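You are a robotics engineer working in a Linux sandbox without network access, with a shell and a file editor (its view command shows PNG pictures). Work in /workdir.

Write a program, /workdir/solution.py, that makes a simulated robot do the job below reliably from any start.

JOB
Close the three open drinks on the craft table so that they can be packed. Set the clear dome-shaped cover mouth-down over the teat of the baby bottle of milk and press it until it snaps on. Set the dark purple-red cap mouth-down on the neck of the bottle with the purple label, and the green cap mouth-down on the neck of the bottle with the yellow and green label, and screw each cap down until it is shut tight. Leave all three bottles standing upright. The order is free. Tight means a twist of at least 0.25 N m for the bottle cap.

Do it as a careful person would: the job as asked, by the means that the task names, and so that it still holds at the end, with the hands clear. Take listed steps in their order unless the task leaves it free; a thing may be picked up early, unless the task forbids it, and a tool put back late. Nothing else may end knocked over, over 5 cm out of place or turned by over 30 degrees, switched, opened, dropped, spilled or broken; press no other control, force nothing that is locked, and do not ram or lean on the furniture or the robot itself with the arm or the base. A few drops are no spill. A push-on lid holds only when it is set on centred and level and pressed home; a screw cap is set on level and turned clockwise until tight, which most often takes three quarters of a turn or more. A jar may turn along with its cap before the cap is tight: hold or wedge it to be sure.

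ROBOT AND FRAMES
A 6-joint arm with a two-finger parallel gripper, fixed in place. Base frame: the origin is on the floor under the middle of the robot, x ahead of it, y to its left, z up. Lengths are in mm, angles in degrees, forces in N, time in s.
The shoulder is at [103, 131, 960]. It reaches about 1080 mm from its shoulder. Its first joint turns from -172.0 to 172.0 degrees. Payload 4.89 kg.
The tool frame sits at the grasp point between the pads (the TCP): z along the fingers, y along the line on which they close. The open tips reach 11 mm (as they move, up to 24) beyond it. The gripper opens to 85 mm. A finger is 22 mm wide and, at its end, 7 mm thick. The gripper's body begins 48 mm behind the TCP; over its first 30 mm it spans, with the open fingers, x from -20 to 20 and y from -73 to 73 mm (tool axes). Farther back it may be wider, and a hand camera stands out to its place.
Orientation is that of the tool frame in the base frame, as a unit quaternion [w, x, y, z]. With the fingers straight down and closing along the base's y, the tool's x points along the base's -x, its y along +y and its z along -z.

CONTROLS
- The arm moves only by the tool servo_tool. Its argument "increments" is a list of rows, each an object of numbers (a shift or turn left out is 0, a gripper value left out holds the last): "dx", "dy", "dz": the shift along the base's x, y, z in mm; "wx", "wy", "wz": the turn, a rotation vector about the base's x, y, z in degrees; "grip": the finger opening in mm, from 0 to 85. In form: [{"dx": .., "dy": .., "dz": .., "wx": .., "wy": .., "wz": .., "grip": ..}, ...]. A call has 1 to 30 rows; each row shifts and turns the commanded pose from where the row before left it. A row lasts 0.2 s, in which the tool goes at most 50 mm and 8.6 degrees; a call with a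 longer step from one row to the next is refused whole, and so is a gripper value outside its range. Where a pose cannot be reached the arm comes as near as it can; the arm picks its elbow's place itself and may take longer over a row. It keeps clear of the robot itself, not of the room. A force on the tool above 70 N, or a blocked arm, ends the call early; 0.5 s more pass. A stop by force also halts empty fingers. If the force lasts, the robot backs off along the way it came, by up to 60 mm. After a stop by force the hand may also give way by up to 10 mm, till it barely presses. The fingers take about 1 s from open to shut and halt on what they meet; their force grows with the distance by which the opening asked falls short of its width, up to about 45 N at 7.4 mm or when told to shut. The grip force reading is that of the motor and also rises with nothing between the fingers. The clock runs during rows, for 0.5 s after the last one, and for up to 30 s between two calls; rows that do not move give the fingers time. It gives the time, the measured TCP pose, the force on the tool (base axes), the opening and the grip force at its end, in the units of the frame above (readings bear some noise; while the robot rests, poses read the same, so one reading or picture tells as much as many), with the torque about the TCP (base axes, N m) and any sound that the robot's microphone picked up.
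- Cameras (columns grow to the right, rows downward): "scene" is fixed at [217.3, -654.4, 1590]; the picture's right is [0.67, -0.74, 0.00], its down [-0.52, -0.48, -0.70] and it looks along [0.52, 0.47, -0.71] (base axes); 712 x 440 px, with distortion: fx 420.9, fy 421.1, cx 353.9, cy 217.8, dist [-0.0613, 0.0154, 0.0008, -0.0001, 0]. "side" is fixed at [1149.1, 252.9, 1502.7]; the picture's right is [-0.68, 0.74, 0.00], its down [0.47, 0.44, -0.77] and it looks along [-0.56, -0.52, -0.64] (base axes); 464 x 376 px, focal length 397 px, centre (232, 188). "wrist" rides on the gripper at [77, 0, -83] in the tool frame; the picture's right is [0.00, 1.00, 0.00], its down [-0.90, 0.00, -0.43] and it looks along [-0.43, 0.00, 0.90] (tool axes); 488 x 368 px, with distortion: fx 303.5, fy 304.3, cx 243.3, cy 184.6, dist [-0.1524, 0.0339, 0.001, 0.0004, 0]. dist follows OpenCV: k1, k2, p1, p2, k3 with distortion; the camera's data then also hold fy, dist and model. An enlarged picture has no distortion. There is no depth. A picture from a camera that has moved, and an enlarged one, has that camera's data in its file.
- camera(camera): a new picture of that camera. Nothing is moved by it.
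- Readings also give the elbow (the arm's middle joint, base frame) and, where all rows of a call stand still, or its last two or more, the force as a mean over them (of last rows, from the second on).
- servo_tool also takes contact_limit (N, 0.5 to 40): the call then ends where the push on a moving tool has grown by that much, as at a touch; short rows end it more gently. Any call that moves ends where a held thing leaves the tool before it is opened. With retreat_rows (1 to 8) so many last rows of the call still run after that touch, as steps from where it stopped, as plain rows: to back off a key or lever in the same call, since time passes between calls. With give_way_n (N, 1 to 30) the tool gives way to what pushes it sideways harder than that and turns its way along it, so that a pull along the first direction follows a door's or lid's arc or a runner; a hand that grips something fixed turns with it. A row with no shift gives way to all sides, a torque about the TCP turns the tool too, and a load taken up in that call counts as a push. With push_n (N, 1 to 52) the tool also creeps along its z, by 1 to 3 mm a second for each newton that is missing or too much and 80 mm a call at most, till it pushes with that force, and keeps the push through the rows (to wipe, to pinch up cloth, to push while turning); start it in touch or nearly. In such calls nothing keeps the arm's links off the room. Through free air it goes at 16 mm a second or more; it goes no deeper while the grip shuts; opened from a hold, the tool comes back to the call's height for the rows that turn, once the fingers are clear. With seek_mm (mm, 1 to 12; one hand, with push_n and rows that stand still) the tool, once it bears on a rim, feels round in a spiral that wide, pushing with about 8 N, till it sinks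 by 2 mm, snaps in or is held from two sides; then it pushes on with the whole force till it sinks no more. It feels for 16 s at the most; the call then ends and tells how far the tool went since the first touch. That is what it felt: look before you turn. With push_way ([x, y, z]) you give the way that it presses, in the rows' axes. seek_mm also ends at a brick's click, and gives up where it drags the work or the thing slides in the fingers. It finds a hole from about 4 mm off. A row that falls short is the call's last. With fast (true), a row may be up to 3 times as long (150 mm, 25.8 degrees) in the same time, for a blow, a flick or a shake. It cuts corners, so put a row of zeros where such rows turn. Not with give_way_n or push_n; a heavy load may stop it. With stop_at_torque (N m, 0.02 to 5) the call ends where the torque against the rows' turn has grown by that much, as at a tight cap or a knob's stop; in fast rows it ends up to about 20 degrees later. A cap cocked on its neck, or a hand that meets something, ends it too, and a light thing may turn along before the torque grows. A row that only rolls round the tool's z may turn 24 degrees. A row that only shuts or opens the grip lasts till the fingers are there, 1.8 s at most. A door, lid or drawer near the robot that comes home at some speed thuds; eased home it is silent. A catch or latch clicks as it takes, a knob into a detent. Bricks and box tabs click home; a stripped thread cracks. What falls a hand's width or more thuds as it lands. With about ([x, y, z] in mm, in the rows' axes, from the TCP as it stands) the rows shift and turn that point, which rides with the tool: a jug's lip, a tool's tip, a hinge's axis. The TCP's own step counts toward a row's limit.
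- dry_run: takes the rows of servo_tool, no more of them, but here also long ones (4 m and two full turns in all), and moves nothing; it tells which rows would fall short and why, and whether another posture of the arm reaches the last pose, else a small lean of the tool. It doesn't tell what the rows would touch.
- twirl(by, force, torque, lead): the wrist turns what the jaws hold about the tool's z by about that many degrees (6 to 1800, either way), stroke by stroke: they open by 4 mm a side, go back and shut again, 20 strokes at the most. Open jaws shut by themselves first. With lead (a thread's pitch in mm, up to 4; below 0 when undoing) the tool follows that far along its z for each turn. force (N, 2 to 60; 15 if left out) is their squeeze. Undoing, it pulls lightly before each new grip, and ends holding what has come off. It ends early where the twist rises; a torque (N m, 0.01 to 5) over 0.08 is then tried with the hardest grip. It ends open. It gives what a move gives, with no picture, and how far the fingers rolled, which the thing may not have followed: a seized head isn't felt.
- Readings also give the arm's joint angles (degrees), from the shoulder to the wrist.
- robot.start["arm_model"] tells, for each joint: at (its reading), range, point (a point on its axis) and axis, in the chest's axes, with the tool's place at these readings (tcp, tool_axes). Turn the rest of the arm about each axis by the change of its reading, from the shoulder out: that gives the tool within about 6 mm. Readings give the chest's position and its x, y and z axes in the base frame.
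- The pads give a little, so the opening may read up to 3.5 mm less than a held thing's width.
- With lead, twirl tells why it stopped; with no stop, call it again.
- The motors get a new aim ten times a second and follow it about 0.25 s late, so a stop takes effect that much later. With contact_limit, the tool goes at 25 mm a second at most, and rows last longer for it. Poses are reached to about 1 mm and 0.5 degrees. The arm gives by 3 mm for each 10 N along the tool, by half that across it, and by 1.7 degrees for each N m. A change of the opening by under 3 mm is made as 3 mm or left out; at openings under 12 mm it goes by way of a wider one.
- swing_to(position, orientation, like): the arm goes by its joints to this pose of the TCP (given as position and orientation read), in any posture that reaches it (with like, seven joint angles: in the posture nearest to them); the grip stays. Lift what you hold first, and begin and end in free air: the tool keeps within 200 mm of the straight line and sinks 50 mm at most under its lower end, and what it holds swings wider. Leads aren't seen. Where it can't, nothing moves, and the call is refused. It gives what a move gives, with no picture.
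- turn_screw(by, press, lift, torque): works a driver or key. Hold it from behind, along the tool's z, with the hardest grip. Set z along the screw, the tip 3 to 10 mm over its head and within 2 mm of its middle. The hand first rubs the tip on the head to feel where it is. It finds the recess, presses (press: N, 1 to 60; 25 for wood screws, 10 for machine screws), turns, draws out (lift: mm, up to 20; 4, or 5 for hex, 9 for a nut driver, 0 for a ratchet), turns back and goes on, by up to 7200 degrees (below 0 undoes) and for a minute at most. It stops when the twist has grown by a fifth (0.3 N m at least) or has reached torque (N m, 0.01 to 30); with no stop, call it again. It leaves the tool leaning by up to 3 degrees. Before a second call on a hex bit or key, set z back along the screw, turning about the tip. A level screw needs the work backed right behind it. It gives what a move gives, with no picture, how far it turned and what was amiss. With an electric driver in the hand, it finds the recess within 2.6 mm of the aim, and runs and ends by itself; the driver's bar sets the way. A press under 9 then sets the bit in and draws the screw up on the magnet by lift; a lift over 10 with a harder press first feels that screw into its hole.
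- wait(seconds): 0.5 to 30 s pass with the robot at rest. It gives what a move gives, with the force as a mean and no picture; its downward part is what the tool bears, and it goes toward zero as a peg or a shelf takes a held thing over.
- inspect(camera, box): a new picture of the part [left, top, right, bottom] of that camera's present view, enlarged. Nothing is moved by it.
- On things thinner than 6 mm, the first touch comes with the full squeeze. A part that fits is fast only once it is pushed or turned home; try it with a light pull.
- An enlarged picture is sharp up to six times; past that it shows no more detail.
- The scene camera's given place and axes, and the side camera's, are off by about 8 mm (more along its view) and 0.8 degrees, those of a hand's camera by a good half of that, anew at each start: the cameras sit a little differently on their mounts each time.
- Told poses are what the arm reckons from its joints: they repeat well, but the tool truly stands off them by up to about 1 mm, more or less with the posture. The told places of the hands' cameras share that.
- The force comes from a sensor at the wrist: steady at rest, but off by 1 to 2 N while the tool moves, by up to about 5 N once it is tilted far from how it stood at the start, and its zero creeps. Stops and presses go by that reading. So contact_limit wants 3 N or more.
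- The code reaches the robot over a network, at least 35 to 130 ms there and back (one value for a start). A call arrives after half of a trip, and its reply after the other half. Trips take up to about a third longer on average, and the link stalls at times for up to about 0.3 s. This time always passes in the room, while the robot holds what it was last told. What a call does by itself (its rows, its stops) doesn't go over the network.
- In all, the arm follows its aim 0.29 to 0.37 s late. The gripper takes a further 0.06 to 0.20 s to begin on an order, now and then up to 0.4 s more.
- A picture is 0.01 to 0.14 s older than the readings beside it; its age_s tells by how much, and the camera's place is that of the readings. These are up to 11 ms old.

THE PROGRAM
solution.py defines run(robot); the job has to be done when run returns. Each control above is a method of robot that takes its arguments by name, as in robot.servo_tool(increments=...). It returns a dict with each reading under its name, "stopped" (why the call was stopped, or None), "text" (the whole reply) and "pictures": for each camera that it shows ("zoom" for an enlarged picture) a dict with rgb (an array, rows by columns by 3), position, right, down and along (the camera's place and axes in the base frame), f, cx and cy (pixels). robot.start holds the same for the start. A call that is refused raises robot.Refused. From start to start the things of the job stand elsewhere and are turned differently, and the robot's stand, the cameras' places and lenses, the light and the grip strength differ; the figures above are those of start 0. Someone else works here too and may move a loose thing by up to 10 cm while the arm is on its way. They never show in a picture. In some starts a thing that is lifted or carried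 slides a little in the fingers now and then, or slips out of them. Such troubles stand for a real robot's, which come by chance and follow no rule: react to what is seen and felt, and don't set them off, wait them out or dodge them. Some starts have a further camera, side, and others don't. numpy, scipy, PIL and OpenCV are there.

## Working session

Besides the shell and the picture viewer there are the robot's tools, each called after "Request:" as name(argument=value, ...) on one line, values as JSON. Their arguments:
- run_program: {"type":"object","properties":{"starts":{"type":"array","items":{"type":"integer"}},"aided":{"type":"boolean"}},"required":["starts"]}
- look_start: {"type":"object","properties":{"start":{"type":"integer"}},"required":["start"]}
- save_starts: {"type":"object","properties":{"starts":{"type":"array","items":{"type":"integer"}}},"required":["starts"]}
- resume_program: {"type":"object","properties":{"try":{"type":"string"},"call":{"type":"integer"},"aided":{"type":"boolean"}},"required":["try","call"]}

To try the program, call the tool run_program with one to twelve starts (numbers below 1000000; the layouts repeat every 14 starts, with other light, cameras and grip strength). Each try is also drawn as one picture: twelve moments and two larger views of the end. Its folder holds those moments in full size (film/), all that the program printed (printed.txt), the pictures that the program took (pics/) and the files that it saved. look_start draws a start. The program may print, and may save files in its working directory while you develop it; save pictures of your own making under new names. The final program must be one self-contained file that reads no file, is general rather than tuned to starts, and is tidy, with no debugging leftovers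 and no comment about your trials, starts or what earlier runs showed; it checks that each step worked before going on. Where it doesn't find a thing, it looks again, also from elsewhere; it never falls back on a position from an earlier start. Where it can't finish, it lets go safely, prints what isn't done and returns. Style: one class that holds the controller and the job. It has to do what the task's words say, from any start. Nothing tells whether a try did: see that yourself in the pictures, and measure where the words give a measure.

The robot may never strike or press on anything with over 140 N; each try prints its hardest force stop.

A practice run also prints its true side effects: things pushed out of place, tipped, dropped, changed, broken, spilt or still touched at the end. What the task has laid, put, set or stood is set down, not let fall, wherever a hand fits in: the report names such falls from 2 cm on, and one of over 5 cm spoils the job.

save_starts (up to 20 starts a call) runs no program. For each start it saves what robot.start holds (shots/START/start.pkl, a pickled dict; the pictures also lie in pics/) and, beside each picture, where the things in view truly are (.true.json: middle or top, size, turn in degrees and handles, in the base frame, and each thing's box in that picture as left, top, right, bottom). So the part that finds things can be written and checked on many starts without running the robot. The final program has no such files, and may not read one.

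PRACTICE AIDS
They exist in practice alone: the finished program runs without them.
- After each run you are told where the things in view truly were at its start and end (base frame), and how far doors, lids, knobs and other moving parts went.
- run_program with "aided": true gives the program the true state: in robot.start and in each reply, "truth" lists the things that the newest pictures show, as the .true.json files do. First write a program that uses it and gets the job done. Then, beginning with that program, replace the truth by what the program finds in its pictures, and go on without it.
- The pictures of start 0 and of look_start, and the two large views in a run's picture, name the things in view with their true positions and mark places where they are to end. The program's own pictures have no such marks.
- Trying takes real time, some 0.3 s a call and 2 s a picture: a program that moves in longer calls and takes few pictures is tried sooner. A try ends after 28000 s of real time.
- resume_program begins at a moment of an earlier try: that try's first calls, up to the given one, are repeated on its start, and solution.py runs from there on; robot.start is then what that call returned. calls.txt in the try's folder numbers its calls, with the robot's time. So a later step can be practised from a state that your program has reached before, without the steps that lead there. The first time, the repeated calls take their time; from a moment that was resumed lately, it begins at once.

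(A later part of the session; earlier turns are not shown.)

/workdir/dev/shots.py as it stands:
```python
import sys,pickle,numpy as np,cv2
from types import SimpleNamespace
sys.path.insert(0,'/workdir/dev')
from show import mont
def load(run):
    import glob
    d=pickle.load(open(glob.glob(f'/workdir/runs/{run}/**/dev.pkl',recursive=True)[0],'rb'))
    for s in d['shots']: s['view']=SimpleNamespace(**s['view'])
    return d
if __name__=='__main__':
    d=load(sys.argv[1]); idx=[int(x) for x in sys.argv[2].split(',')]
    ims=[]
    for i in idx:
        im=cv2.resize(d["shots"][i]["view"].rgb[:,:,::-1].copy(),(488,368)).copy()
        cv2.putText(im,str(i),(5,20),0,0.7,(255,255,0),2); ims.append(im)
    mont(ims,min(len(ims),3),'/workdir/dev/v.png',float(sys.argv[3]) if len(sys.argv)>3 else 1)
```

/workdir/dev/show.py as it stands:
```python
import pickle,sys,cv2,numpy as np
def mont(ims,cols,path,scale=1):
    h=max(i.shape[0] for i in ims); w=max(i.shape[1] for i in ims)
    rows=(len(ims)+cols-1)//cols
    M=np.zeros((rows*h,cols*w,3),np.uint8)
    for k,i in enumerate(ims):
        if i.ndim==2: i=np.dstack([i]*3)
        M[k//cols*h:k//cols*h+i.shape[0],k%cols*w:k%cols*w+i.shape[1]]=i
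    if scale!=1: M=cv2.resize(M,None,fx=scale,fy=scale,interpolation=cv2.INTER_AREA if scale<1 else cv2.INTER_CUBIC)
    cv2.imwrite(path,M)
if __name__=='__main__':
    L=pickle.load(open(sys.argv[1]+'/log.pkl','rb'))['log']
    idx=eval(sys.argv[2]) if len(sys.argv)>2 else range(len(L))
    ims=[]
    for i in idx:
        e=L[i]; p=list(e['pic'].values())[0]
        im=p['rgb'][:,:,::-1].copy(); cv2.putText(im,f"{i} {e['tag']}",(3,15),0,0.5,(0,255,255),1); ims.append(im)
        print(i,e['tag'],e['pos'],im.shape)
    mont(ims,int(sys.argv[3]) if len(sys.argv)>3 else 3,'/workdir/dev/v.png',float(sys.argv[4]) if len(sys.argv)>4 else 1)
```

```bash
cd /workdir && for s in 7 2 3 5 6 8 9 10; do echo == $s; grep  "held\|in-hand\|peck\|EVENT\|Setb\| top \|take dome" runs/018_start$s/log.txt | cut -c1-120 | sed 's/in-hand truth/T/' ; done | awk '{$1="";$2="";print}'
```

```text
 
  #16] take dome 35.6 28.5 [1.51, -0.0, 29.77] 8.0
  #17] held dome [-1.36, -5.07, 29.48] 0.69 [1.51, -0.0, 29.77]
  #17] T [-0.62, -0.54, 10.89] 1 -42.0 -21
  #19] held dome [-0.34, -5.37, 28.48] 0.62 [1.51, -0.0, 29.77]
  #19] T [-0.52, -0.11, 9.88] 0 -39.0 -18
  #19] peck dome -0.3 [-0.03, -0.3, -0.3] True
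  #19] EVENT snap None [923.2, -141.0, 925.8] 40.8
  #25] held red [0.02, -6.76, 30.03] 0.96 [3.26, -0.0, 30.38]
  #25] T [-0.82, -1.21, 22.35] 0 -45.0 -38
  #27] held red [0.3, -6.8, 30.41] 1.0 [3.26, -0.0, 30.38]
  #27] T [-0.2, 0.55, 23.22] 0 117.0 124
  #27] peck red -0.19 [0.48, -0.06, -0.19] True
  #32] top [-0.05, -0.87, -0.21]
  #39] held green [-2.82, -6.7, 26.23] 0.96 [0.21, 0.0, 26.89]
  #39] T [-0.35, -0.44, 17.9] 0 -45.0 -57
  #41] held green [-3.19, -6.71, 26.26] 1.0 [0.21, 0.0, 26.89]
  #41] T [0.42, 1.26, 18.8] 0 108.0 96
  #41] peck green -0.5 [-0.24, -0.08, -0.5] True
  #46] top [-0.25, -0.2, -0.11]
 
  #16] take dome 35.9 37.9 [-0.57, -0.0, 26.5] 0.0
  #17] held dome [-6.51, 7.51, 32.37] 0.69 [-0.57, -0.0, 26.5]
  #17] T [-0.25, -0.24, 7.4] 0 -44.0 -21
  #19] held dome [-5.26, 6.15, 31.19] 0.63 [-0.57, -0.0, 26.5]
  #19] T [0.11, -0.86, 6.4] 0 -49.0 -26
  #19] peck dome -0.5 [-0.12, -0.29, -0.5] True
  #19] EVENT snap None [835.6, -236.5, 922.5] 41.6
  #26] held red [-5.82, 6.22, 33.81] 0.98 [-0.19, -0.0, 28.01]
  #26] T [0.29, -0.1, 18.9] 0 -45.0 -38
  #28] held red [-5.83, 6.04, 34.25] 1.0 [-0.19, -0.0, 28.01]
  #28] T [0.64, 0.09, 19.1] 0 104.0 111
  #28] peck red -0.3 [0.09, -0.14, -0.3] True
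  #33] top [-0.36, -0.75, 0.41]
  #40] held green [-6.07, 6.26, 33.77] 1.0 [0.16, 0.0, 28.31]
  #40] T [0.2, -0.47, 19.2] 0 -45.0 -48
  #42] held green [-6.19, 6.13, 33.92] 1.0 [0.16, 0.0, 28.31]
  #42] T [0.32, 0.61, 19.3] 0 95.0 92
  #42] peck green -0.5 [0.34, -0.1, -0.5] True
 
  #17] take dome 38.0 32.2 [1.9, 0.0, 28.86] 8.0
  #18] held dome [2.62, 0.26, 24.31] 0.75 [1.9, 0.0, 28.86]
  #18] T [-0.6, -0.83, 10.29] 0 -45.0 -89
  #20] held dome [2.84, 0.23, 23.93] 0.8 [1.9, 0.0, 28.86]
  #20] T [-0.34, -0.35, 9.84] 0 13.0 -31
  #20] peck dome -0.5 [-0.36, 0.01, -0.5] True
  #20] EVENT snap None [707.7, -231.7, 925.4] 43.9
  #28] held red [-0.59, -0.03, 24.19] 0.93 [-0.36, -0.0, 27.73]
  #28] T [0.62, 0.2, 19.0] 0 -45.0 -37
  #30] held red [-0.39, 0.18, 24.6] 1.0 [-0.36, -0.0, 27.73]
  #30] T [-1.52, 0.45, 19.61] 0 126.0 134
  #30] peck red -0.3 [0.28, -0.08, -0.3] True
  #35] top [0.15, -0.16, 0.04]
  #41] held green [0.32, 0.13, 23.58] 0.93 [0.18, 0.0, 27.44]
  #41] T [1.17, -0.17, 19.7] 0 -45.0 -58
  #43] held green [0.35, 0.27, 21.37] 1.0 [0.18, 0.0, 27.44]
  #43] T [-0.25, 0.84, 16.5] 1 123.0 117
  #43] peck green -2.7 [-0.17, 0.02, -2.7] True
 
  #16] take dome 35.3 38.8 [0.03, -0.0, 28.3] 0.0
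  #17] held dome [5.76, 2.66, 20.56] 0.73 [0.03, -0.0, 28.3]
  #17] T [-0.08, -0.27, 8.7] 0 -40.0 -17
  #19] held dome [6.64, 1.67, 19.73] 0.56 [0.03, -0.0, 28.3]
  #19] T [-0.13, -0.16, 8.3] 0 -35.0 -12
  #19] peck dome -0.2 [0.79, -0.61, -0.2] True
  #19] EVENT snap None [760.7, -13.8, 924.1] 41.2
  #27] held red [4.65, 1.11, 19.1] 1.0 [0.01, -0.0, 27.4]
  #27] T [-0.61, 0.62, 17.8] 0 -45.0 -68
  #29] held red [4.33, 1.25, 19.52] 1.0 [0.01, -0.0, 27.4]
  #29] T [1.26, -0.31, 18.6] 0 159.0 135
  #29] peck red -0.3 [-0.52, 0.11, -0.3] True
  #34] top [-0.19, 0.37, 0.8]
  #39] held green [4.42, 1.2, 19.93] 0.98 [-0.31, -0.0, 28.4]
  #39] T [-1.11, 0.82, 18.81] 0 -45.0 -53
  #41] held green [3.76, 1.31, 20.86] 1.0 [-0.31, -0.0, 28.4]
  #41] T [-0.57, -0.73, 19.4] 0 59.0 52
  #41] peck green -0.6 [-0.3, -0.07, -0.6] True
 
  #18] take dome 38.1 32.4 [1.66, 0.0, 28.15] 8.0
  #19] held dome [1.1, -2.55, 31.11] 0.81 [1.66, 0.0, 28.15]
  #19] T [-1.77, 0.25, 8.83] 0 -44.0 -8
  #21] held dome [1.08, -2.48, 31.23] 0.76 [1.66, 0.0, 28.15]
  #21] T [-1.66, 0.21, 9.02] 0 -49.0 -13
  #21] peck dome -0.7 [-0.48, 0.13, -0.7] True
  #21] EVENT snap None [941.2, -58.2, 924.3] 43.8
  #28] held red [-0.45, -2.42, 30.85] 1.0 [0.28, 0.0, 26.7]
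  #28] T [-0.2, 0.91, 18.1] 0 -45.0 -64
  #30] held red [-0.96, -2.69, 30.94] 1.0 [0.28, 0.0, 26.7]
  #30] T [1.11, -1.03, 18.51] 0 148.0 130
  #30] peck red -0.4 [-0.56, -0.12, -0.4] True
  #35] top [-0.03, -0.63, -0.2]
  #41] held green [-0.94, -2.56, 32.21] 0.96 [-0.16, -0.0, 28.3]
  #41] T [-0.52, 0.25, 19.7] 0 -45.0 -56
  #43] held green [-1.41, -2.69, 32.28] 1.0 [-0.16, -0.0, 28.3]
  #43] T [-0.12, -1.22, 19.7] 0 121.0 109
  #43] peck green -0.5 [0.41, -0.22, -0.5] True
  #48] top [-0.18, -0.29, -0.1]
 
  #17] take dome 35.5 37.3 [-0.02, -0.0, 27.15] 0.0
  #18] held dome [-0.39, 0.99, 20.06] 0.7 [-0.02, -0.0, 27.15]
  #18] T [-1.56, -0.49, 8.01] 0 -43.0 -21
  #18] EVENT thud stopped in row 8: the held thing left the tool; the commande [763.5, -126.6, 943.6] 0.0
  clear cover slipped out of the fingers.
  clear cover does not show clearly.
  clear cover does not show clearly.
  #62] held red [0.43, 2.06, 19.49] 1.0 [0.23, -0.0, 27.25]
  #62] T [-0.3, 0.06, 18.1] 0 -45.0 -38
  #64] held red [0.12, 2.18, 19.0] 1.0 [0.23, -0.0, 27.25]
  #64] T [0.39, -0.09, 18.8] 0 117.0 121
  #64] peck red -0.4 [0.28, 0.02, -0.4] True
  #69] top [0.29, -0.31, 0.35]
  #75] held green [0.24, 2.3, 18.87] 0.96 [-0.21, -0.0, 26.95]
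  #75] T [-1.33, 0.08, 17.8] 0 -45.0 -57
  #77] held green [-0.14, 2.07, 18.14] 1.0 [-0.21, -0.0, 26.95]
  #77] T [-0.18, -0.07, 17.7] 0 121.0 110
  #77] peck green -1.3 [-0.96, 0.05, -1.3] True
 
  #17] take dome 38.9 25.5 [0.02, 0.0, 26.78] 0.0
  #18] held dome [4.49, -0.97, 26.92] 0.92 [0.02, 0.0, 26.78]
  #18] T [1.12, -0.33, 7.3] 1 -45.0 -10
  #20] held dome [4.38, -0.84, 26.9] 0.92 [0.02, 0.0, 26.78]
  #20] T [1.09, -0.81, 6.2] 1 -74.0 -39
  #20] peck dome -0.6 [-0.72, -0.27, -0.6] True
  #20] EVENT snap None [709.0, -351.2, 922.4] 44.5
  #28] held red [5.13, -1.1, 30.06] 1.0 [1.28, 0.0, 29.18]
  #28] T [0.93, 0.15, 20.67] 0 -45.0 -8
  #30] held red [4.66, -0.95, 29.82] 1.0 [1.28, 0.0, 29.18]
  #30] T [-1.33, 0.39, 19.88] 0 88.0 125
  #30] peck red 9.0 [-0.34, 0.45, 9.0] True
  #30] peck red -0.3 [0.36, 0.1, -0.3] True
  #35] top [-0.02, 0.43, 0.58]
  #42] held green [6.61, -0.93, 30.13] 1.0 [2.62, -0.0, 30.02]
  #42] T [0.84, -0.25, 20.67] 0 -45.0 -52
  #44] held green [6.41, -0.97, 30.01] 1.0 [2.62, -0.0, 30.02]
  #44] T [-0.63, 0.48, 21.11] 1 107.0 100
  #44] peck green -0.8 [0.23, 0.08, -0.8] True
  #49] top [0.26, -0.81, 0.18]
 
  #16] take dome 35.2 44.5 [0.04, 0.0, 27.03] 0.0
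  #17] held dome [1.79, 1.56, 29.22] 0.7 [0.04, 0.0, 27.03]
  #17] T [1.78, -0.11, 8.49] 0 -44.0 -21
  #19] held dome [2.68, 0.19, 28.06] 0.63 [0.04, 0.0, 27.03]
  #19] T [0.64, -0.64, 7.7] 0 -51.0 -28
  #19] peck dome -0.4 [-0.71, -0.11, -0.4] True
  #19] EVENT snap None [869.5, -289.0, 923.9] 41.6
  #26] held red [0.22, 0.41, 28.87] 1.0 [-0.32, -0.0, 26.93]
  #26] T [-0.5, -0.04, 18.4] 0 -45.0 -38
  #28] held red [0.17, 0.58, 28.98] 1.0 [-0.32, -0.0, 26.93]
  #28] T [1.63, -0.1, 19.29] 0 105.0 112
  #28] peck red 9.7 [-0.17, -1.05, 9.7] True
  #28] peck red 9.8 [-0.97, 0.36, 9.8] True
  #28] peck red -0.3 [0.52, -0.24, -0.3] True
  #40] held green [0.48, 0.55, 29.65] 0.94 [-0.17, -0.0, 27.33]
  #40] T [-0.28, -0.32, 18.8] 0 -45.0 -57
  #42] held green [0.14, 0.63, 28.4] 1.0 [-0.17, -0.0, 27.33]
  #42] T [0.58, 0.19, 18.5] 0 108.0 100
  #42] peck green -1.5 [0.2, -0.09, -1.5] True
```

```bash
cd /workdir && grep "measure\|survey" runs/018_start8/log.txt | cut -c1-250| head -20; python - <<'E'
import sys; sys.path.insert(0,'dev')
from shots import load
d=load('018_start8')
for i in (22,23,26,27):
    print(i,[t for t in d['shots'][i]['truth'] if 'cover' in t['name']])
E
python dev/shots.py 018_start8 21,22,23,24,26,27
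```

```text
[32 c23 #10] survey [-0.48, 0.36, 0.0] [494.74, -441.19] [-1.93, -3.21, 6.78, 0.3, -0.43, 0.03] 749.85 [0.05, -0.07] {'baby': [819.0, -281.0], 'cherry': [771.0, -401.0], 'cola': [603.0, -433.0], 'dome': [767.0, -125.0], 'red': [623.0, -269.0], 'green
[50 c26 #11] measure baby [827.51, -287.05, 749.85] 1.0
[57 c32 #12] measure baby [827.45, -286.8, 749.85] 0.99
[61 c35 #13] measure cherry [776.45, -408.5, 749.85] 0.92
[64 c37 #14] measure dome [762.95, -126.19, 749.85] 1.0
[66 c39 #15] measure dome [763.06, -126.32, 749.85] 1.0
[78 c44 #16] measure dome [762.89, -126.4, 749.85] 1.0
[83 c47 #17] measure dome [762.68, -126.3, 749.85] 0.99
[94 c55 #19] measure baby [827.42, -286.93, 749.85] 1.0
[102 c61 #20] measure baby [827.39, -286.89, 749.85] 1.0
[106 c64 #21] measure dome [768.34, -120.57, 749.85] 0.1
[123 c72 #25] measure dome [871.58, -52.91, 749.85] 0.38
[142 c81 #29] measure dome [871.68, -53.3, 749.85] 0.34
[159 c89 #33] measure dome [871.38, -53.0, 749.85] 0.33
[179 c99 #37] measure baby [827.47, -286.63, 749.85] 0.99
[186 c105 #38] measure baby [827.57, -286.65, 749.85] 1.0
[190 c108 #39] measure dome [871.6, -53.09, 749.85] 0.34
[208 c116 #43] measure dome [871.6, -53.06, 749.85] 0.38
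[225 c124 #47] measure dome [871.48, -53.02, 749.85] 0.37
[242 c132 #51] measure dome [871.55, -53.2, 749.85] 0.32
22 [{'name': 'teat cover', 'centre': [866.0, -55.0, 768.0], 'size': [47.0, 47.0, 39.0], 'yaw': -30.0, 'tilt': 99, 'foot_top_z': [735.0, 802.0]}]
23 [{'name': 'teat cover', 'centre': [866.0, -55.0, 768.0], 'size': [47.0, 47.0, 39.0], 'yaw': -30.0, 'tilt': 99, 'foot_top_z': [735.0, 802.0]}]
26 [{'name': 'teat cover', 'centre': [866.0, -55.0, 768.0], 'size': [47.0, 47.0, 39.0], 'yaw': -30.0, 'tilt': 99, 'foot_top_z': [735.0, 802.0]}]
27 [{'name': 'teat cover', 'centre': [866.0, -55.0, 768.0], 'size': [47.0, 47.0, 39.0], 'yaw': -30.0, 'tilt': 99, 'foot_top_z': [735.0, 802.0]}]
```

View /workdir/dev/v.png

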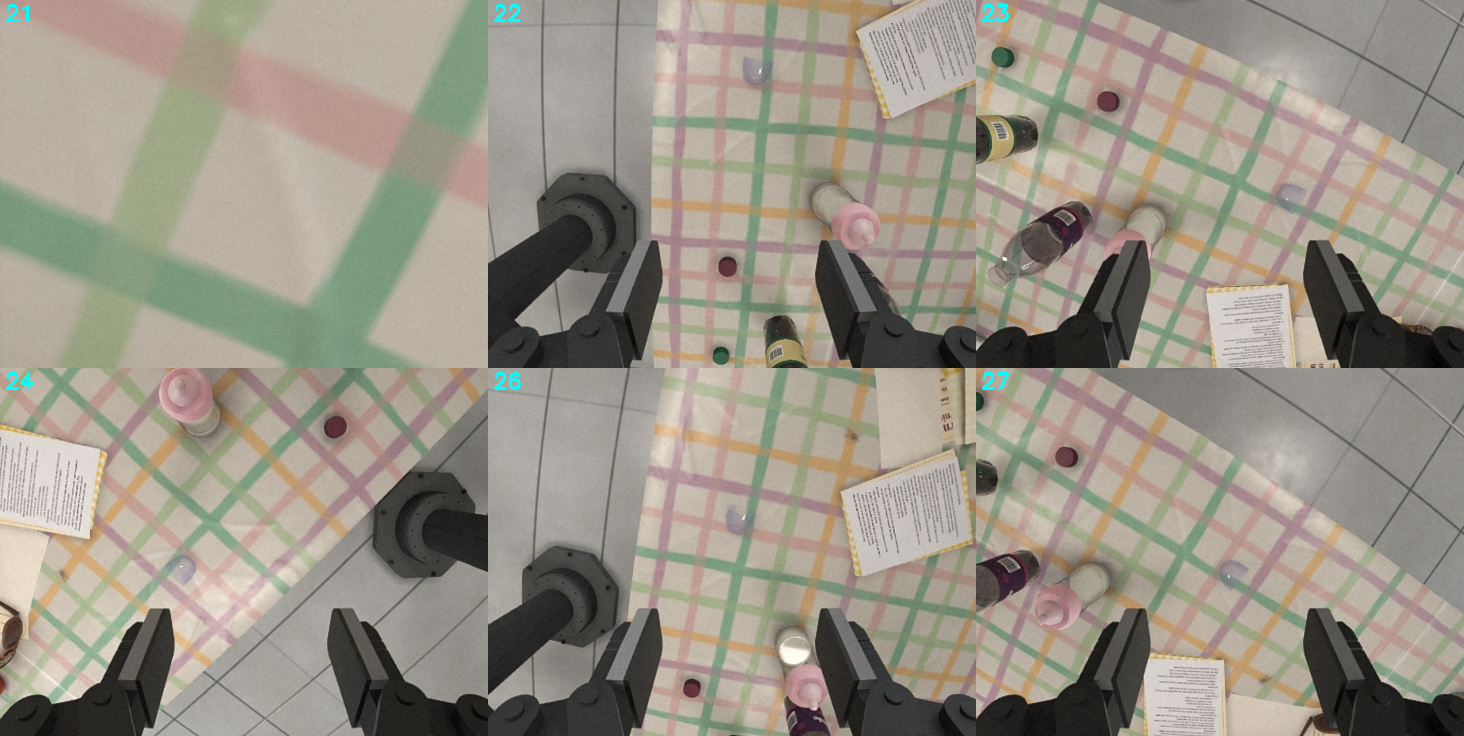

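Request:
run_program(starts=[11,12,13,14,15,16,17,18,19,20,21,22], aided=true)

```text
start 11: the program ran to its end; ended at 438 s after 277 calls; force stops 0; side effects: none; picture: runs/019_start11/film.png
truly, at the start (base frame, mm): teat ring middle [733.0, -202.0, 898.0], turned -113.0 degrees; cherry soda bottle middle [511.0, -273.0, 856.0], turned -18.0 degrees; cola bottle middle [527.0, -498.0, 856.0], turned 0.0 degrees; baby bottle middle [733.0, -202.0, 817.0], turned -113.0 degrees; bottle cap middle [622.0, -268.0, 758.0], turned -45.0 degrees; bottle cap middle [481.0, -410.0, 758.0], turned -45.0 degrees; teat cover middle [764.0, -127.0, 769.0], turned -45.0 degrees
truly, at the end (base frame, mm): teat ring middle [733.0, -202.0, 898.0], turned -113.0 degrees; cherry soda bottle middle [510.0, -271.0, 856.0], turned -71.0 degrees; cola bottle middle [525.0, -497.0, 856.0], turned -10.0 degrees; bottle cap middle [525.0, -497.0, 956.0], turned 38.0 degrees; bottle cap middle [510.0, -271.0, 957.0], turned -7.0 degrees; teat cover middle [733.0, -202.0, 916.0], turned -6.0 degrees; baby bottle middle [733.0, -202.0, 817.0], turned -113.0 degrees
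The purple-red cap is tight: 0.34 N m.
The green cap is tight: 0.37 N m.
RESULT ['dome', 'green', 'red'] 438.4

start 12: the program ran to its end; ended at 533 s after 337 calls; force stops 0; side effects: none; picture: runs/019_start12/film.png
truly, at the start (base frame, mm): teat ring middle [719.0, -377.0, 898.0], turned -21.0 degrees; cherry soda bottle middle [651.0, -245.0, 856.0], turned 101.0 degrees; cola bottle middle [355.0, -681.0, 856.0], turned -116.0 degrees
truly, at the end (base frame, mm): teat ring middle [719.0, -377.0, 898.0], turned -21.0 degrees; cherry soda bottle middle [653.0, -246.0, 856.0], turned 46.0 degrees; cola bottle middle [354.0, -682.0, 856.0], turned -125.0 degrees; bottle cap middle [354.0, -682.0, 956.0], turned 19.0 degrees
truly, parts that move: speckled pencil box lid turns from 0 (shut) to 115 (open) degrees: -0 at the start, -0 to -0 on the way, -0 at the end
The purple-red cap is tight: 0.32 N m.
The green cap is tight: 0.30 N m.
RESULT ['dome', 'green', 'red'] 533.2

start 13: the program ran to its end; ended at 577 s after 383 calls; force stops 0; side effects: none; picture: runs/019_start13/film.png
truly, at the start (base frame, mm): teat ring middle [718.0, -134.0, 898.0], turned 143.0 degrees; cherry soda bottle middle [691.0, -374.0, 856.0], turned -72.0 degrees; cola bottle middle [456.0, -628.0, 856.0], turned -73.0 degrees; baby bottle middle [718.0, -134.0, 817.0], turned 143.0 degrees; bottle cap middle [622.0, -198.0, 758.0], turned -45.0 degrees
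truly, at the end (base frame, mm): teat ring middle [719.0, -134.0, 898.0], turned 143.0 degrees; cherry soda bottle middle [689.0, -372.0, 856.0], turned -125.0 degrees; cola bottle middle [456.0, -627.0, 856.0], turned -109.0 degrees; bottle cap middle [456.0, -627.0, 956.0], turned 71.0 degrees; bottle cap middle [689.0, -372.0, 957.0], turned 3.0 degrees; speckled pencil box lid middle [721.0, -793.0, 773.0], turned to -0.0 degrees (shut 0.0, open 115.0); speckled pencil box middle [723.0, -793.0, 761.0], turned -83.0 degrees; flip-spout lid middle [865.0, -722.0, 971.0], turned -23.0 degrees; flip spout middle [862.0, -753.0, 1002.0], turned to 108.0 degrees (shut 0.0, open 108.0); yarn bundle middle [794.0, -768.0, 766.0], turned -65.0 degrees
truly, parts that move: flip spout turns from 0 (shut) to 108 (open) degrees: 108 at the start, 108 to 108 on the way, 108 at the end; speckled pencil box lid turns from 0 (shut) to 115 (open) degrees: -0 at the start, -0 to -0 on the way, -0 at the end
The purple-red cap is tight: 0.35 N m.
Setback: the green cap slipped out of the fingers.
The green cap is tight: 0.39 N m.
RESULT ['dome', 'green', 'red'] 577.3

start 14: the program ran to its end; ended at 462 s after 299 calls; force stops 0; side effects: none; picture: runs/019_start14/film.png
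truly, at the start (base frame, mm): teat ring middle [955.0, -64.0, 898.0], turned -115.0 degrees; cherry soda bottle middle [856.0, -280.0, 856.0], turned 19.0 degrees; cola bottle middle [693.0, -490.0, 856.0], turned 36.0 degrees
truly, at the end (base frame, mm): teat ring middle [956.0, -64.0, 898.0], turned -115.0 degrees; cherry soda bottle middle [855.0, -280.0, 856.0], turned -46.0 degrees; cola bottle middle [692.0, -491.0, 856.0], turned 23.0 degrees; bottle cap middle [692.0, -491.0, 956.0], turned 39.0 degrees; bottle cap middle [855.0, -280.0, 957.0], turned -3.0 degrees; flip-spout lid middle [901.0, -828.0, 971.0], turned -23.0 degrees; flip spout middle [898.0, -859.0, 1002.0], turned to 108.0 degrees (shut 0.0, open 108.0); frosted water bottle middle [899.0, -839.0, 861.0], turned -23.0 degrees
truly, parts that move: sunglasses right arm turns from 0 (shut) to 76 (open) degrees: -0 at the start, -0 to -0 on the way, -0 at the end; flip spout turns from 0 (shut) to 108 (open) degrees: 108 at the start, 108 to 108 on the way, 108 at the end
The purple-red cap is tight: 0.35 N m.
The green cap is tight: 0.37 N m.
RESULT ['dome', 'green', 'red'] 461.5

start 15: the program ran to its end; ended at 505 s after 349 calls; force stops 0; side effects: none; picture: runs/019_start15/film.png
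truly, at the start (base frame, mm): teat ring middle [816.0, -34.0, 898.0], turned -170.0 degrees; cherry soda bottle middle [517.0, -378.0, 856.0], turned -128.0 degrees; cola bottle middle [668.0, -334.0, 856.0], turned -147.0 degrees; bottle cap middle [445.0, -445.0, 758.0], turned -45.0 degrees; bottle cap middle [587.0, -304.0, 758.0], turned -45.0 degrees
truly, at the end (base frame, mm): teat ring middle [817.0, -34.0, 898.0], turned -170.0 degrees; cherry soda bottle middle [516.0, -378.0, 856.0], turned 162.0 degrees; cola bottle middle [666.0, -333.0, 856.0], turned -162.0 degrees; bottle cap middle [666.0, -333.0, 956.0], turned 80.0 degrees; bottle cap middle [516.0, -378.0, 957.0], turned 89.0 degrees; teat cover middle [817.0, -34.0, 916.0], turned -35.0 degrees; baby bottle middle [817.0, -34.0, 817.0], turned -170.0 degrees
truly, parts that move: sunglasses right arm turns from 0 (shut) to 76 (open) degrees: -0 at the start, -0 to -0 on the way, -0 at the end
The purple-red cap is tight: 0.32 N m.
The green cap is tight: 0.33 N m.
RESULT ['dome', 'green', 'red'] 505.3

start 16: the program ran to its end; ended at 516 s after 334 calls; force stops 0; side effects: none; picture: runs/019_start16/film.png
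truly, at the start (base frame, mm): teat ring middle [836.0, -236.0, 898.0], turned -66.0 degrees; cherry soda bottle middle [605.0, -423.0, 856.0], turned 134.0 degrees; cola bottle middle [375.0, -420.0, 856.0], turned -139.0 degrees; bottle cap middle [622.0, -268.0, 758.0], turned -45.0 degrees; teat cover middle [764.0, -127.0, 769.0], turned -45.0 degrees
truly, at the end (base frame, mm): teat ring middle [835.0, -236.0, 898.0], turned -66.0 degrees; cherry soda bottle middle [601.0, -422.0, 856.0], turned 112.0 degrees; cola bottle middle [375.0, -417.0, 856.0], turned 173.0 degrees; bottle cap middle [375.0, -417.0, 956.0], turned -25.0 degrees; bottle cap middle [601.0, -422.0, 957.0], turned 18.0 degrees
The purple-red cap is tight: 0.39 N m.
The green cap is tight: 0.36 N m.
RESULT ['dome', 'green', 'red'] 516.1

start 17: the program ran to its end; ended at 573 s after 376 calls; force stops 0; side effects: none; picture: runs/019_start17/film.png
truly, at the start (base frame, mm): teat ring middle [709.0, -233.0, 898.0], turned -161.0 degrees; cherry soda bottle middle [668.0, -150.0, 856.0], turned -48.0 degrees; cola bottle middle [719.0, -432.0, 856.0], turned -45.0 degrees; teat cover middle [728.0, -92.0, 769.0], turned -45.0 degrees; baby bottle middle [709.0, -233.0, 817.0], turned -161.0 degrees; bottle cap middle [587.0, -233.0, 758.0], turned -45.0 degrees
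truly, at the end (base frame, mm): teat ring middle [710.0, -232.0, 898.0], turned -161.0 degrees; cherry soda bottle middle [666.0, -148.0, 856.0], turned -110.0 degrees; cola bottle middle [720.0, -433.0, 856.0], turned -81.0 degrees; bottle cap middle [720.0, -433.0, 956.0], turned -22.0 degrees; teat cover middle [710.0, -232.0, 916.0], turned 13.0 degrees; baby bottle middle [710.0, -232.0, 817.0], turned -161.0 degrees; bottle cap middle [666.0, -148.0, 957.0], turned 4.0 degrees; frosted water bottle middle [828.0, -769.0, 861.0], turned -23.0 degrees; yarn bundle middle [758.0, -803.0, 766.0], turned -65.0 degrees
truly, parts that move: speckled pencil box lid turns from 0 (shut) to 115 (open) degrees: -0 at the start, -0 to -0 on the way, -0 at the end
The purple-red cap is tight: 0.35 N m.
Setback: the green cap slipped out of the fingers.
The green cap is tight: 0.38 N m.
RESULT ['dome', 'green', 'red'] 572.9

start 18: the program ran to its end; ended at 535 s after 355 calls; force stops 0; side effects: none; picture: runs/019_start18/film.png
truly, at the start (base frame, mm): teat ring middle [812.0, -8.0, 898.0], turned 161.0 degrees; cherry soda bottle middle [658.0, -278.0, 856.0], turned 10.0 degrees; cola bottle middle [636.0, -494.0, 856.0], turned -96.0 degrees; teat cover middle [693.0, -127.0, 769.0], turned -45.0 degrees; bottle cap middle [552.0, -268.0, 758.0], turned -45.0 degrees
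truly, at the end (base frame, mm): teat ring middle [812.0, -8.0, 898.0], turned 161.0 degrees; cherry soda bottle middle [654.0, -276.0, 856.0], turned -64.0 degrees; cola bottle middle [636.0, -495.0, 856.0], turned 175.0 degrees; bottle cap middle [636.0, -495.0, 956.0], turned -32.0 degrees; bottle cap middle [654.0, -276.0, 957.0], turned -16.0 degrees; flip-spout lid middle [795.0, -793.0, 971.0], turned -23.0 degrees; frosted water bottle middle [793.0, -804.0, 861.0], turned -23.0 degrees; yarn bundle middle [723.0, -839.0, 766.0], turned -65.0 degrees; speckled pencil box lid middle [651.0, -864.0, 773.0], turned to -0.0 degrees (shut 0.0, open 115.0); speckled pencil box middle [652.0, -864.0, 761.0], turned -83.0 degrees
truly, parts that move: sunglasses right arm turns from 0 (shut) to 76 (open) degrees: -0 at the start, -0 to -0 on the way, -0 at the end; speckled pencil box lid turns from 0 (shut) to 115 (open) degrees: -0 at the start, -0 to -0 on the way, -0 at the end
The purple-red cap is tight: 0.37 N m.
The green cap is tight: 0.34 N m.
RESULT ['dome', 'green', 'red'] 534.5

start 19: the program ran to its end; ended at 310 s after 194 calls; force stops 1, the hardest at 71 N; side effects: soda was pushed out of place; soda is still touched; soda/cap is still touched; picture: runs/019_start19/film.png
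truly, at the start (base frame, mm): teat ring middle [759.0, -14.0, 898.0], turned -174.0 degrees; cherry soda bottle middle [697.0, -144.0, 856.0], turned -4.0 degrees; cola bottle middle [806.0, -418.0, 856.0], turned -62.0 degrees
truly, at the end (base frame, mm): teat ring middle [760.0, -14.0, 898.0], turned -174.0 degrees; cherry soda bottle middle [662.0, -235.0, 856.0], turned 151.0 degrees; cola bottle middle [806.0, -418.0, 856.0], turned -62.0 degrees; bottle cap middle [661.0, -236.0, 960.0], turned -43.0 degrees; teat cover middle [760.0, -14.0, 916.0], turned -38.0 degrees; bottle cap middle [516.0, -375.0, 758.0], turned -45.0 degrees; baby bottle middle [760.0, -14.0, 817.0], turned -174.0 degrees
    self.travel(home.position + 12 * UP, home.yaw, home.lean)
    ~~~~~~~~~~~^^^^^^^^^^^^^^^^^^^^^^^^^^^^^^^^^^^^^^^^^^^^^^
  File "solution.py", line 496, in travel
    self.move(position, yaw, lean, step=20)
    ~~~~~~~~~^^^^^^^^^^^^^^^^^^^^^^^^^^^^^^
  File "solution.py", line 469, in move
    raise Setback("the hand met something on its way")
<run_path>.Setback: the hand met something on its way

RESULT ['dome'] 310.1

start 20: the program ran to its end; ended at 519 s after 346 calls; force stops 0; side effects: none; picture: runs/019_start20/film.png
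truly, at the start (base frame, mm): teat ring middle [943.0, -59.0, 898.0], turned 127.0 degrees; cherry soda bottle middle [688.0, -214.0, 856.0], turned -178.0 degrees; cola bottle middle [615.0, -459.0, 856.0], turned 152.0 degrees; teat cover middle [799.0, -162.0, 769.0], turned -45.0 degrees
truly, at the end (base frame, mm): teat ring middle [943.0, -59.0, 898.0], turned 127.0 degrees; cherry soda bottle middle [688.0, -214.0, 856.0], turned 130.0 degrees; cola bottle middle [613.0, -460.0, 856.0], turned 118.0 degrees; bottle cap middle [613.0, -460.0, 956.0], turned 9.0 degrees; bottle cap middle [688.0, -214.0, 957.0], turned 35.0 degrees; teat cover middle [799.0, -162.0, 769.0], turned -45.0 degrees
Setback: the baby bottle is not to be found.
Setback: the baby bottle is not to be found.
Setback: the baby bottle is not to be found.
The purple-red cap is tight: 0.34 N m.
The green cap is tight: 0.32 N m.
RESULT ['green', 'red'] 518.9

start 21: the program ran to its end; ended at 549 s after 375 calls; force stops 0; side effects: none; picture: runs/019_start21/film.png
truly, at the start (base frame, mm): teat ring middle [926.0, -142.0, 898.0], turned 18.0 degrees; cherry soda bottle middle [687.0, -288.0, 856.0], turned -136.0 degrees; cola bottle middle [449.0, -506.0, 856.0], turned 46.0 degrees; teat cover middle [764.0, -127.0, 769.0], turned -45.0 degrees
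truly, at the end (base frame, mm): teat ring middle [926.0, -142.0, 898.0], turned 18.0 degrees; cherry soda bottle middle [684.0, -285.0, 856.0], turned -153.0 degrees; cola bottle middle [450.0, -509.0, 856.0], turned 9.0 degrees; bottle cap middle [450.0, -509.0, 956.0], turned 9.0 degrees; bottle cap middle [684.0, -285.0, 957.0], turned 43.0 degrees
truly, parts that move: sunglasses right arm turns from 0 (shut) to 76 (open) degrees: -0 at the start, -0 to -0 on the way, -0 at the end
The purple-red cap is tight: 0.34 N m.
The green cap is tight: 0.34 N m.
RESULT ['dome', 'green', 'red'] 548.7

start 22: the program ran to its end; ended at 486 s after 328 calls; force stops 0; side effects: none; picture: runs/019_start22/film.png
truly, at the start (base frame, mm): teat ring middle [828.0, -287.0, 898.0], turned -52.0 degrees; cherry soda bottle middle [777.0, -409.0, 856.0], turned 81.0 degrees; cola bottle middle [609.0, -433.0, 856.0], turned 47.0 degrees; bottle cap middle [481.0, -410.0, 758.0], turned -45.0 degrees
truly, at the end (base frame, mm): teat ring middle [829.0, -288.0, 898.0], turned -52.0 degrees; cherry soda bottle middle [774.0, -407.0, 856.0], turned 25.0 degrees; cola bottle middle [607.0, -432.0, 856.0], turned -7.0 degrees; bottle cap middle [607.0, -432.0, 956.0], turned -3.0 degrees; bottle cap middle [774.0, -407.0, 957.0], turned -3.0 degrees; teat cover middle [829.0, -288.0, 916.0], turned -52.0 degrees; baby bottle middle [829.0, -288.0, 817.0], turned -52.0 degrees
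truly, parts that move: flip spout turns from 0 (shut) to 108 (open) degrees: 108 at the start, 108 to 108 on the way, 108 at the end
The purple-red cap is tight: 0.35 N m.
The green cap is tight: 0.34 N m.
RESULT ['dome', 'green', 'red'] 485.9
```

```bash
cd /workdir && sed -n '1p;20,200p' runs/019_start19/log.txt | cut -c1-200 | head -75; tail -22 runs/019_start19/calls.log | cut -c1-250
```

```text
[32 c23 #10] survey [0.66, -0.39, 0.0] [693.92, -194.5] [2.27, 3.79, 5.29, 0.03, -0.17, -0.1] 749.85 [0.05, -0.06] {'baby': [762.0, -14.0], 'cherry': [694.0, -146.0], 'cola': [798.0, -414.0], 'dome': 
[121 c75 #22] measure cherry [698.12, -144.55, 749.85] 0.86
[124 c77 #23] measure cola [806.86, -418.74, 749.85] 0.97
[124 c77 #23] stance red {'position': [657.92, -234.5, 777.03], 'yaw': -68.46, 'lean': 0, 'gap': 17.96, 'merit': 13.65}
[126 c79 #24] measure red [658.55, -233.65, 749.85] 0.9
[138 c84 #25] measure red [658.28, -233.9, 749.85] 1.0
[143 c87 #26] measure red [658.26, -233.76, 749.85] 0.96
[146 c90 #26] take red 31.2 30.8 [0.29, -0.0, 27.15] 0.0
[146 c91 #27] held red [6.25, -2.21, 23.26] 1.0 [0.29, -0.0, 27.15]
[146 c91 #27]    in-hand truth [1.09, -0.26, 18.0] 0 -45.0 -69
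[156 c94 #28] measure cherry [697.87, -144.46, 749.85] 0.92
[158 c96 #29] held red [6.35, -2.2, 16.82] 1.0 [0.29, -0.0, 27.15]
[158 c96 #29]    in-hand truth [-0.56, 0.62, 11.7] 0 161.0 135
[173 c106 #29] peck red -3.6 [-0.5, 0.17, -3.6] False
[182 c112 #29] way [-4.16, -7.76, 0.0] 8.29
[197 c123 #29] peck red -4.0 [-0.33, 0.38, -4.0] False
[205 c129 #29] way [7.36, -0.12, 0.0] 7.58
[220 c140 #29] peck red -4.1 [-0.2, -0.28, -4.1] False
[229 c146 #29] way [-8.23, 5.66, 0.0] 9.37
[244 c157 #29] peck red -3.3 [0.22, 0.53, -3.3] False
[252 c163 #29] way [-32.65, 3.95, 0.0] 6.99
[256 c167 #30] measure cherry [711.63, -125.8, 749.85] 0.27
Setback: the bottle with the purple label is not to be found.
[310 c194 #41] EVENT None stopped in row 7: the force on the tool passed its limit at  [661.6, -236.9, 957.4] 30.8
Traceback (most recent call last):
  File "solution.py", line 1012, in run
    self.close(name, bottle)
    ~~~~~~~~~~^^^^^^^^^^^^^^
  File "solution.py", line 999, in close
    self.set_on(bottle)
    ~~~~~~~~~~~^^^^^^^^
  File "solution.py", line 809, in set_on
    yaw = self.locate(bottle, roll=roll).yaw
          ~~~~~~~~~~~^^^^^^^^^^^^^^^^^^^
  File "solution.py", line 706, in locate
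    self.search(bottle)
    ~~~~~~~~~~~^^^^^^^^
  File "solution.py", line 676, in search
    raise Setback(f"the {TITLES[name]} is not to be found")
<run_path>.Setback: the bottle with the purple label is not to be found

During handling of the above exception, another exception occurred:

Traceback (most recent call last):
  File "solution.py", line 1078, in run
    try: d.run()
         ~~~~~^^
  File "solution.py", line 1017, in run
    self.put_down()
    ~~~~~~~~~~~~~^^
  File "solution.py", line 796, in put_down
    self.travel(home.position + 12 * UP, home.yaw, home.lean)
    ~~~~~~~~~~~^^^^^^^^^^^^^^^^^^^^^^^^^^^^^^^^^^^^^^^^^^^^^^
  File "solution.py", line 496, in travel
    self.move(position, yaw, lean, step=20)
    ~~~~~~~~~^^^^^^^^^^^^^^^^^^^^^^^^^^^^^^
  File "solution.py", line 469, in move
    raise Setback("the hand met something on its way")
<run_path>.Setback: the hand met something on its way

173 servo_tool 17 {'wz': 110.0}  {} -> 273.7 [697.4, -144.1, 1150.8] [0.5, -0.1, 0.5] [0.12, 0.06, -0.01] 30.8 30.6 [0.53, 0.07, 0.49]  
174 camera 0 {}  {'camera': 'wrist'} -> None None None None None None   
175 servo_tool 16 {'dx': -172.58, 'dy': 507.24, 'dz': 50.0, 'wx': 10.26, 'wy': -5.54, 'wz': -47.6}  {} -> 277.7 [524.9, 362.9, 1201.1] [0.3, -0.1, -0.8] [0.0, 0.04, 0.0] 30.8 30.8 [-0.26, 0.67, -0.79]  
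176 camera 0 {}  {'camera': 'wrist'} -> None None None None None None   
177 servo_tool 8 {'dx': 102.02, 'dy': -200.72, 'wz': -22.0}  {} -> 280.0 [627.0, 161.5, 1201.2] [-0.4, 0.8, -1.8] [-0.12, -0.04, -0.01] 30.8 30.6 [0.16, -0.21, -1.41]  
178 servo_tool 3 {'dx': -0.35, 'dy': 0.95, 'dz': -1.35, 'wx': 0.15, 'wy': -0.21, 'wz': -0.06}  {} -> 281.2 [626.5, 162.7, 1199.8] [-0.9, 0.5, -1.2] [-0.06, -0.13, 0.01] 30.8 31.0 [-0.74, 0.38, -1.47]  
179 camera 0 {}  {'camera': 'wrist'} -> None None None None None None   
180 servo_tool 8 {'dx': 19.4, 'dy': -224.32, 'wz': -22.0}  {} -> 283.5 [645.6, -61.9, 1199.7] [-0.4, 0.2, -0.4] [-0.03, -0.04, -0.01] 30.8 30.6 [0.01, -0.33, -0.86]  
181 camera 0 {}  {'camera': 'wrist'} -> None None None None None None   
182 servo_tool 8 {'dx': -66.04, 'dy': -215.25, 'wz': -22.0}  {} -> 285.8 [579.5, -277.0, 1199.8] [0.4, 0.6, -1.5] [-0.08, 0.06, -0.01] 30.8 30.6 [-0.02, -0.64, -1.25]  
183 camera 0 {}  {'camera': 'wrist'} -> None None None None None None   
184 servo_tool 8 {'dx': -141.87, 'dy': -174.84, 'wz': -22.0}  {} -> 288.1 [438.3, -452.0, 1200.0] [0.3, -0.3, -0.9] [0.05, 0.05, 0.0] 30.8 30.2 [-0.48, -0.71, -0.64]  
185 camera 0 {}  {'camera': 'wrist'} -> None None None None None None   
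186 servo_tool 8 {'dx': -197.03, 'dy': -108.96, 'wz': -22.0}  {} -> 290.4 [241.0, -560.8, 1199.8] [-0.4, 0.2, -0.7] [-0.03, -0.05, 0.0] 30.8 30.6 [-0.7, -0.22, -0.88]  
187 camera 0 {}  {'camera': 'wrist'} -> None None None None None None   
188 servo_tool 17 {'dx': 452.16, 'dy': 366.81, 'dz': -50.0, 'wz': -66.53}  {} -> 294.5 [692.8, -193.1, 1149.8] [-0.7, 0.0, -1.5] [0.0, -0.11, 0.01] 30.8 30.6 [0.31, 0.44, -1.03]  
189 camera 0 {}  {'camera': 'wrist'} -> None None None None None None   
190 servo_tool 30 {'wz': 220.0}  {} -> 301.2 [693.3, -193.3, 1150.3] [-0.4, -0.7, -1.3] [0.1, -0.06, 0.0] 30.8 31.2   
191 servo_tool 2 {}  {} -> 302.3 [693.3, -193.3, 1150.4] [-0.1, -0.2, -1.5] [0.02, -0.01, 0.0] 30.8 30.4 [-0.2, -0.23, -1.53]  
192 camera 0 {}  {'camera': 'wrist'} -> None None None None None None   
193 servo_tool 22 {'dx': -35.26, 'dy': -39.39, 'dz': -135.0, 'wz': -149.74}  {} -> 308.3 [656.8, -233.6, 1014.3] [-0.2, 0.1, -0.5] [-0.02, -0.04, 0.01] 30.8 31.0 [-0.21, 0.03, -0.65]  
194 servo_tool 14 {'dz': -225.85}  {} -> 310.1 [661.6, -236.9, 957.4] [-0.3, 0.2, 6.5] [-0.04, 0.23, -0.01] 30.8 31.0   stopped in row 7: the force on the tool passed its limit at 71 N (the 
```

```bash
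cd /workdir && head -3 runs/019_start20/log.txt | cut -c1-330; python dev/shots.py 019_start20 0,1,2,3,4,7; for s in 11 12 13 14 15 16 17 18 20 21 22; do echo == $s; grep  "in-hand\|peck\|EVENT\|Setb\|take dome" runs/019_start$s/log.txt | grep -v "EVENT snap" | cut -c1-120 | sed 's/in-hand truth/T/' | awk '{$1="";$2="";$3="";printf "%s |", $0}'; echo; done
```

```text
[29 c22 #10] survey [0.34, 0.74, 0.0] [551.71, -399.7] [3.54, 2.99, -7.48, 0.05, -0.21, 0.1] 749.78 [-0.0, -0.02] {'cherry': [680.0, -212.0], 'cola': [612.0, -452.0], 'dome': [804.0, -156.0], 'red': [660.0, -300.0], 'green': [516.0, -444.0]}
Setback: the baby bottle is not to be found.
Setback: the baby bottle is not to be found.
== 11
   take dome 35.2 39.7 [2.39, -0.0, 29.05] 8.0 |   T [-2.51, 0.86, 9.54] 1 -44.0 -66 |   T [-2.78, -0.04, 10.27] 1 -6.0 -28 |   peck dome -0.7 [0.09, 0.04, -0.7] True |   T [-0.81, -0.23, 17.8] 0 -45.0 -38 |   T [0.37, 0.09, 17.9] 0 107.0 114 |   peck red -0.6 [0.24, 0.16, -0.6] True |   T [-1.23, -0.24, 19.19] 0 -45.0 -63 |   T [0.46, -0.15, 19.31] 0 119.0 102 |   peck green -0.6 [-0.04, 0.33, -0.6] True |
== 12
   take dome 38.5 29.6 [0.2, -0.0, 26.3] 0.0 |   T [0.63, 0.71, 7.3] 0 -44.0 -10 |   T [0.72, 0.35, 12.3] 0 -63.0 -40 |   peck dome 4.7 [0.66, 0.05, 4.7] True |   T [0.04, 0.54, 19.27] 0 -45.0 -3 |   T [-0.73, 0.11, 20.39] 0 83.0 125 |   peck red -0.29 [0.25, -0.07, -0.29] True |   T [0.17, 0.35, 18.5] 0 -45.0 -62 |   T [-1.38, -0.09, 18.9] 0 100.0 83 |   peck green -0.7 [0.23, -0.31, -0.7] True |
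== 13
   take dome 37.4 36.7 [-0.48, -0.0, 26.36] 0.0 |   T [-2.13, -1.06, 5.0] 0 -46.0 15 |   T [-1.46, -0.54, 7.01] 0 -96.0 -23 |   peck dome 1.4 [0.4, -0.13, 1.4] True |   T [-0.98, -0.15, 16.6] 0 -45.0 -32 |   T [0.01, -0.17, 15.8] 0 118.0 119 |   peck red -1.2 [0.7, -0.12, -1.2] True |   T [-0.59, 0.23, 17.8] 0 -45.0 -53 |   EVENT thud stopped in row 11: the held thing left the tool; the command [467.3, -495.5, 1028.9] 0.0 |   cap slipped out of the fingers. |   T [-1.27, 0.07, 16.2] 0 23.0 -64 |   T [-0.24, -0.61, 16.7] 0 180.0 92 |   peck green 9.8 [-0.33, -0.3, 9.8] True |   peck green 9.9 [-0.7, -0.16, 9.9] True |   peck green 9.7 [-0.18, 0.59, 9.7] True |   peck green 9.8 [0.17, -0.63, 9.8] True |   T [-0.05, -0.3, 16.3] 0 179.0 92 |   peck green -0.4 [-0.34, 0.04, -0.4] True |
== 14
   take dome 35.7 39.1 [1.61, 0.0, 28.02] 8.0 |   T [-2.62, -0.06, 8.35] 1 -45.0 -22 |   T [-2.63, -0.07, 7.55] 0 -35.0 -13 |   peck dome -0.6 [-0.23, 0.08, -0.6] True |   T [-1.6, 0.78, 16.39] 0 -45.0 -39 |   T [-0.33, -0.42, 17.2] 0 126.0 132 |   peck red -0.4 [0.27, 0.0, -0.4] True |   T [-1.69, 0.29, 17.8] 0 -45.0 -56 |   T [0.41, -0.51, 18.1] 0 124.0 112 |   peck green -0.5 [0.39, -0.07, -0.5] True |
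== 15
   take dome 36.9 22.0 [-0.14, 0.0, 27.42] 0.0 |   T [-0.06, 0.64, 8.2] 0 -47.0 -25 |   T [-0.86, 0.39, 7.5] 0 -35.0 -13 |   peck dome -0.4 [0.35, 0.4, -0.4] True |   T [-0.08, -0.56, 18.2] 0 -45.0 -158 |   T [-0.95, -0.04, 18.9] 1 -140.0 107 |   peck red -0.3 [0.52, -0.02, -0.3] True |   T [1.99, -0.05, 18.41] 0 -45.0 -92 |   T [-0.25, -0.65, 19.0] 0 168.0 120 |   peck green -0.4 [-0.29, -0.08, -0.4] True |
== 16
   take dome 36.4 29.8 [-0.04, -0.0, 25.31] 0.0 |   T [0.5, 0.17, 7.0] 0 -44.0 -21 |   T [0.35, 0.21, 7.0] 1 -49.0 -26 |   peck dome -0.1 [0.11, 0.15, -0.1] True |   T [0.77, -0.26, 19.8] 0 -45.0 -38 |   T [-0.67, 0.52, 20.3] 0 104.0 111 |   peck red -0.3 [-0.67, 0.37, -0.3] True |   T [0.05, -0.61, 19.2] 0 -45.0 -47 |   T [-1.13, 0.24, 20.01] 0 94.0 92 |   peck green -0.3 [0.12, 0.13, -0.3] True |
== 17
   take dome 38.9 27.6 [1.02, 0.0, 29.15] 8.0 |   T [-1.52, -1.1, 8.7] 1 -45.0 -90 |   T [-1.67, -0.31, 9.62] 1 14.0 -31 |   peck dome -0.11 [0.54, -0.71, -0.11] True |   T [0.97, 0.42, 17.1] 0 -45.0 -37 |   T [-0.09, -0.05, 17.1] 0 128.0 134 |   peck red -0.3 [0.07, 0.51, -0.3] True |   T [1.16, -0.74, 17.1] 0 -45.0 -59 |   EVENT thud stopped in row 4: the held thing left the tool; the commande [480.9, -383.3, 1017.0] 0.0 |   cap slipped out of the fingers. |   T [0.63, -0.15, 17.7] 0 -86.0 -67 |   T [-0.8, 0.42, 18.5] 0 86.0 117 |   peck green -0.5 [-0.65, 0.2, -0.5] True |
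== 18
   take dome 36.3 25.1 [0.21, -0.0, 27.06] 0.0 |   T [1.65, -0.18, 7.0] 1 -45.0 -23 |   T [0.78, -0.65, 6.8] 1 -33.0 -11 |   peck dome -0.5 [0.44, 0.58, -0.5] True |   T [0.34, -0.62, 18.0] 0 -45.0 -43 |   T [0.67, 0.71, 18.2] 0 121.0 123 |   peck red -0.2 [-0.32, -0.09, -0.2] True |   T [0.79, -0.46, 17.89] 0 -45.0 -64 |   T [1.57, 0.7, 18.0] 1 128.0 109 |   peck green 9.8 [0.46, -0.59, 9.8] True |   peck green -0.6 [0.42, -0.08, -0.6] True |
== 20
   bottle is not to be found. |   bottle is not to be found. |   bottle is not to be found. |   T [-1.21, -1.63, 19.3] 0 -45.0 -64 |   T [0.57, 1.22, 19.8] 0 148.0 130 |   peck red 0.0 [0.33, -0.0, 0.0] True |   T [-1.57, -1.87, 18.79] 0 -45.0 -56 |   T [0.51, 1.34, 17.5] 1 114.0 110 |   peck green -1.9 [0.28, 0.09, -1.9] True |
== 21
   take dome 35.7 32.3 [1.73, 0.0, 28.86] 8.0 |   T [-0.48, -0.46, 10.36] 0 -44.0 -21 |   T [-1.02, -0.47, 10.24] 0 -41.0 -18 |   peck dome -0.19 [-0.4, 0.32, -0.19] True |   T [1.37, -0.77, 22.5] 0 -45.0 -38 |   T [0.66, 0.82, 22.43] 1 121.0 124 |   peck red 9.49 [-0.14, -0.49, 9.49] True |   peck red -0.01 [-0.2, 0.35, -0.01] True |   T [0.85, -0.31, 18.6] 0 -45.0 -63 |   T [0.75, 0.44, 18.8] 0 117.0 96 |   peck green 9.9 [0.53, -0.1, 9.9] True |   peck green -0.6 [0.49, -0.06, -0.6] True |
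== 22
   take dome 35.3 37.1 [0.86, 0.0, 27.44] 0.0 |   T [-0.62, -0.66, 9.0] 0 -44.0 -21 |   T [-0.82, -0.5, 9.3] 0 -53.0 -30 |   peck dome -0.2 [0.34, -0.27, -0.2] True |   T [-0.87, 0.12, 19.2] 0 -45.0 -38 |   T [1.46, -0.02, 19.8] 0 114.0 121 |   peck red 10.0 [0.72, -0.67, 10.0] True |   peck red -0.4 [-0.09, 0.25, -0.4] True |   T [-1.58, -0.33, 20.1] 0 -45.0 -57 |   T [0.27, 0.18, 21.0] 0 123.0 111 |   peck green -0.2 [-0.19, 0.41, -0.2] True |
```

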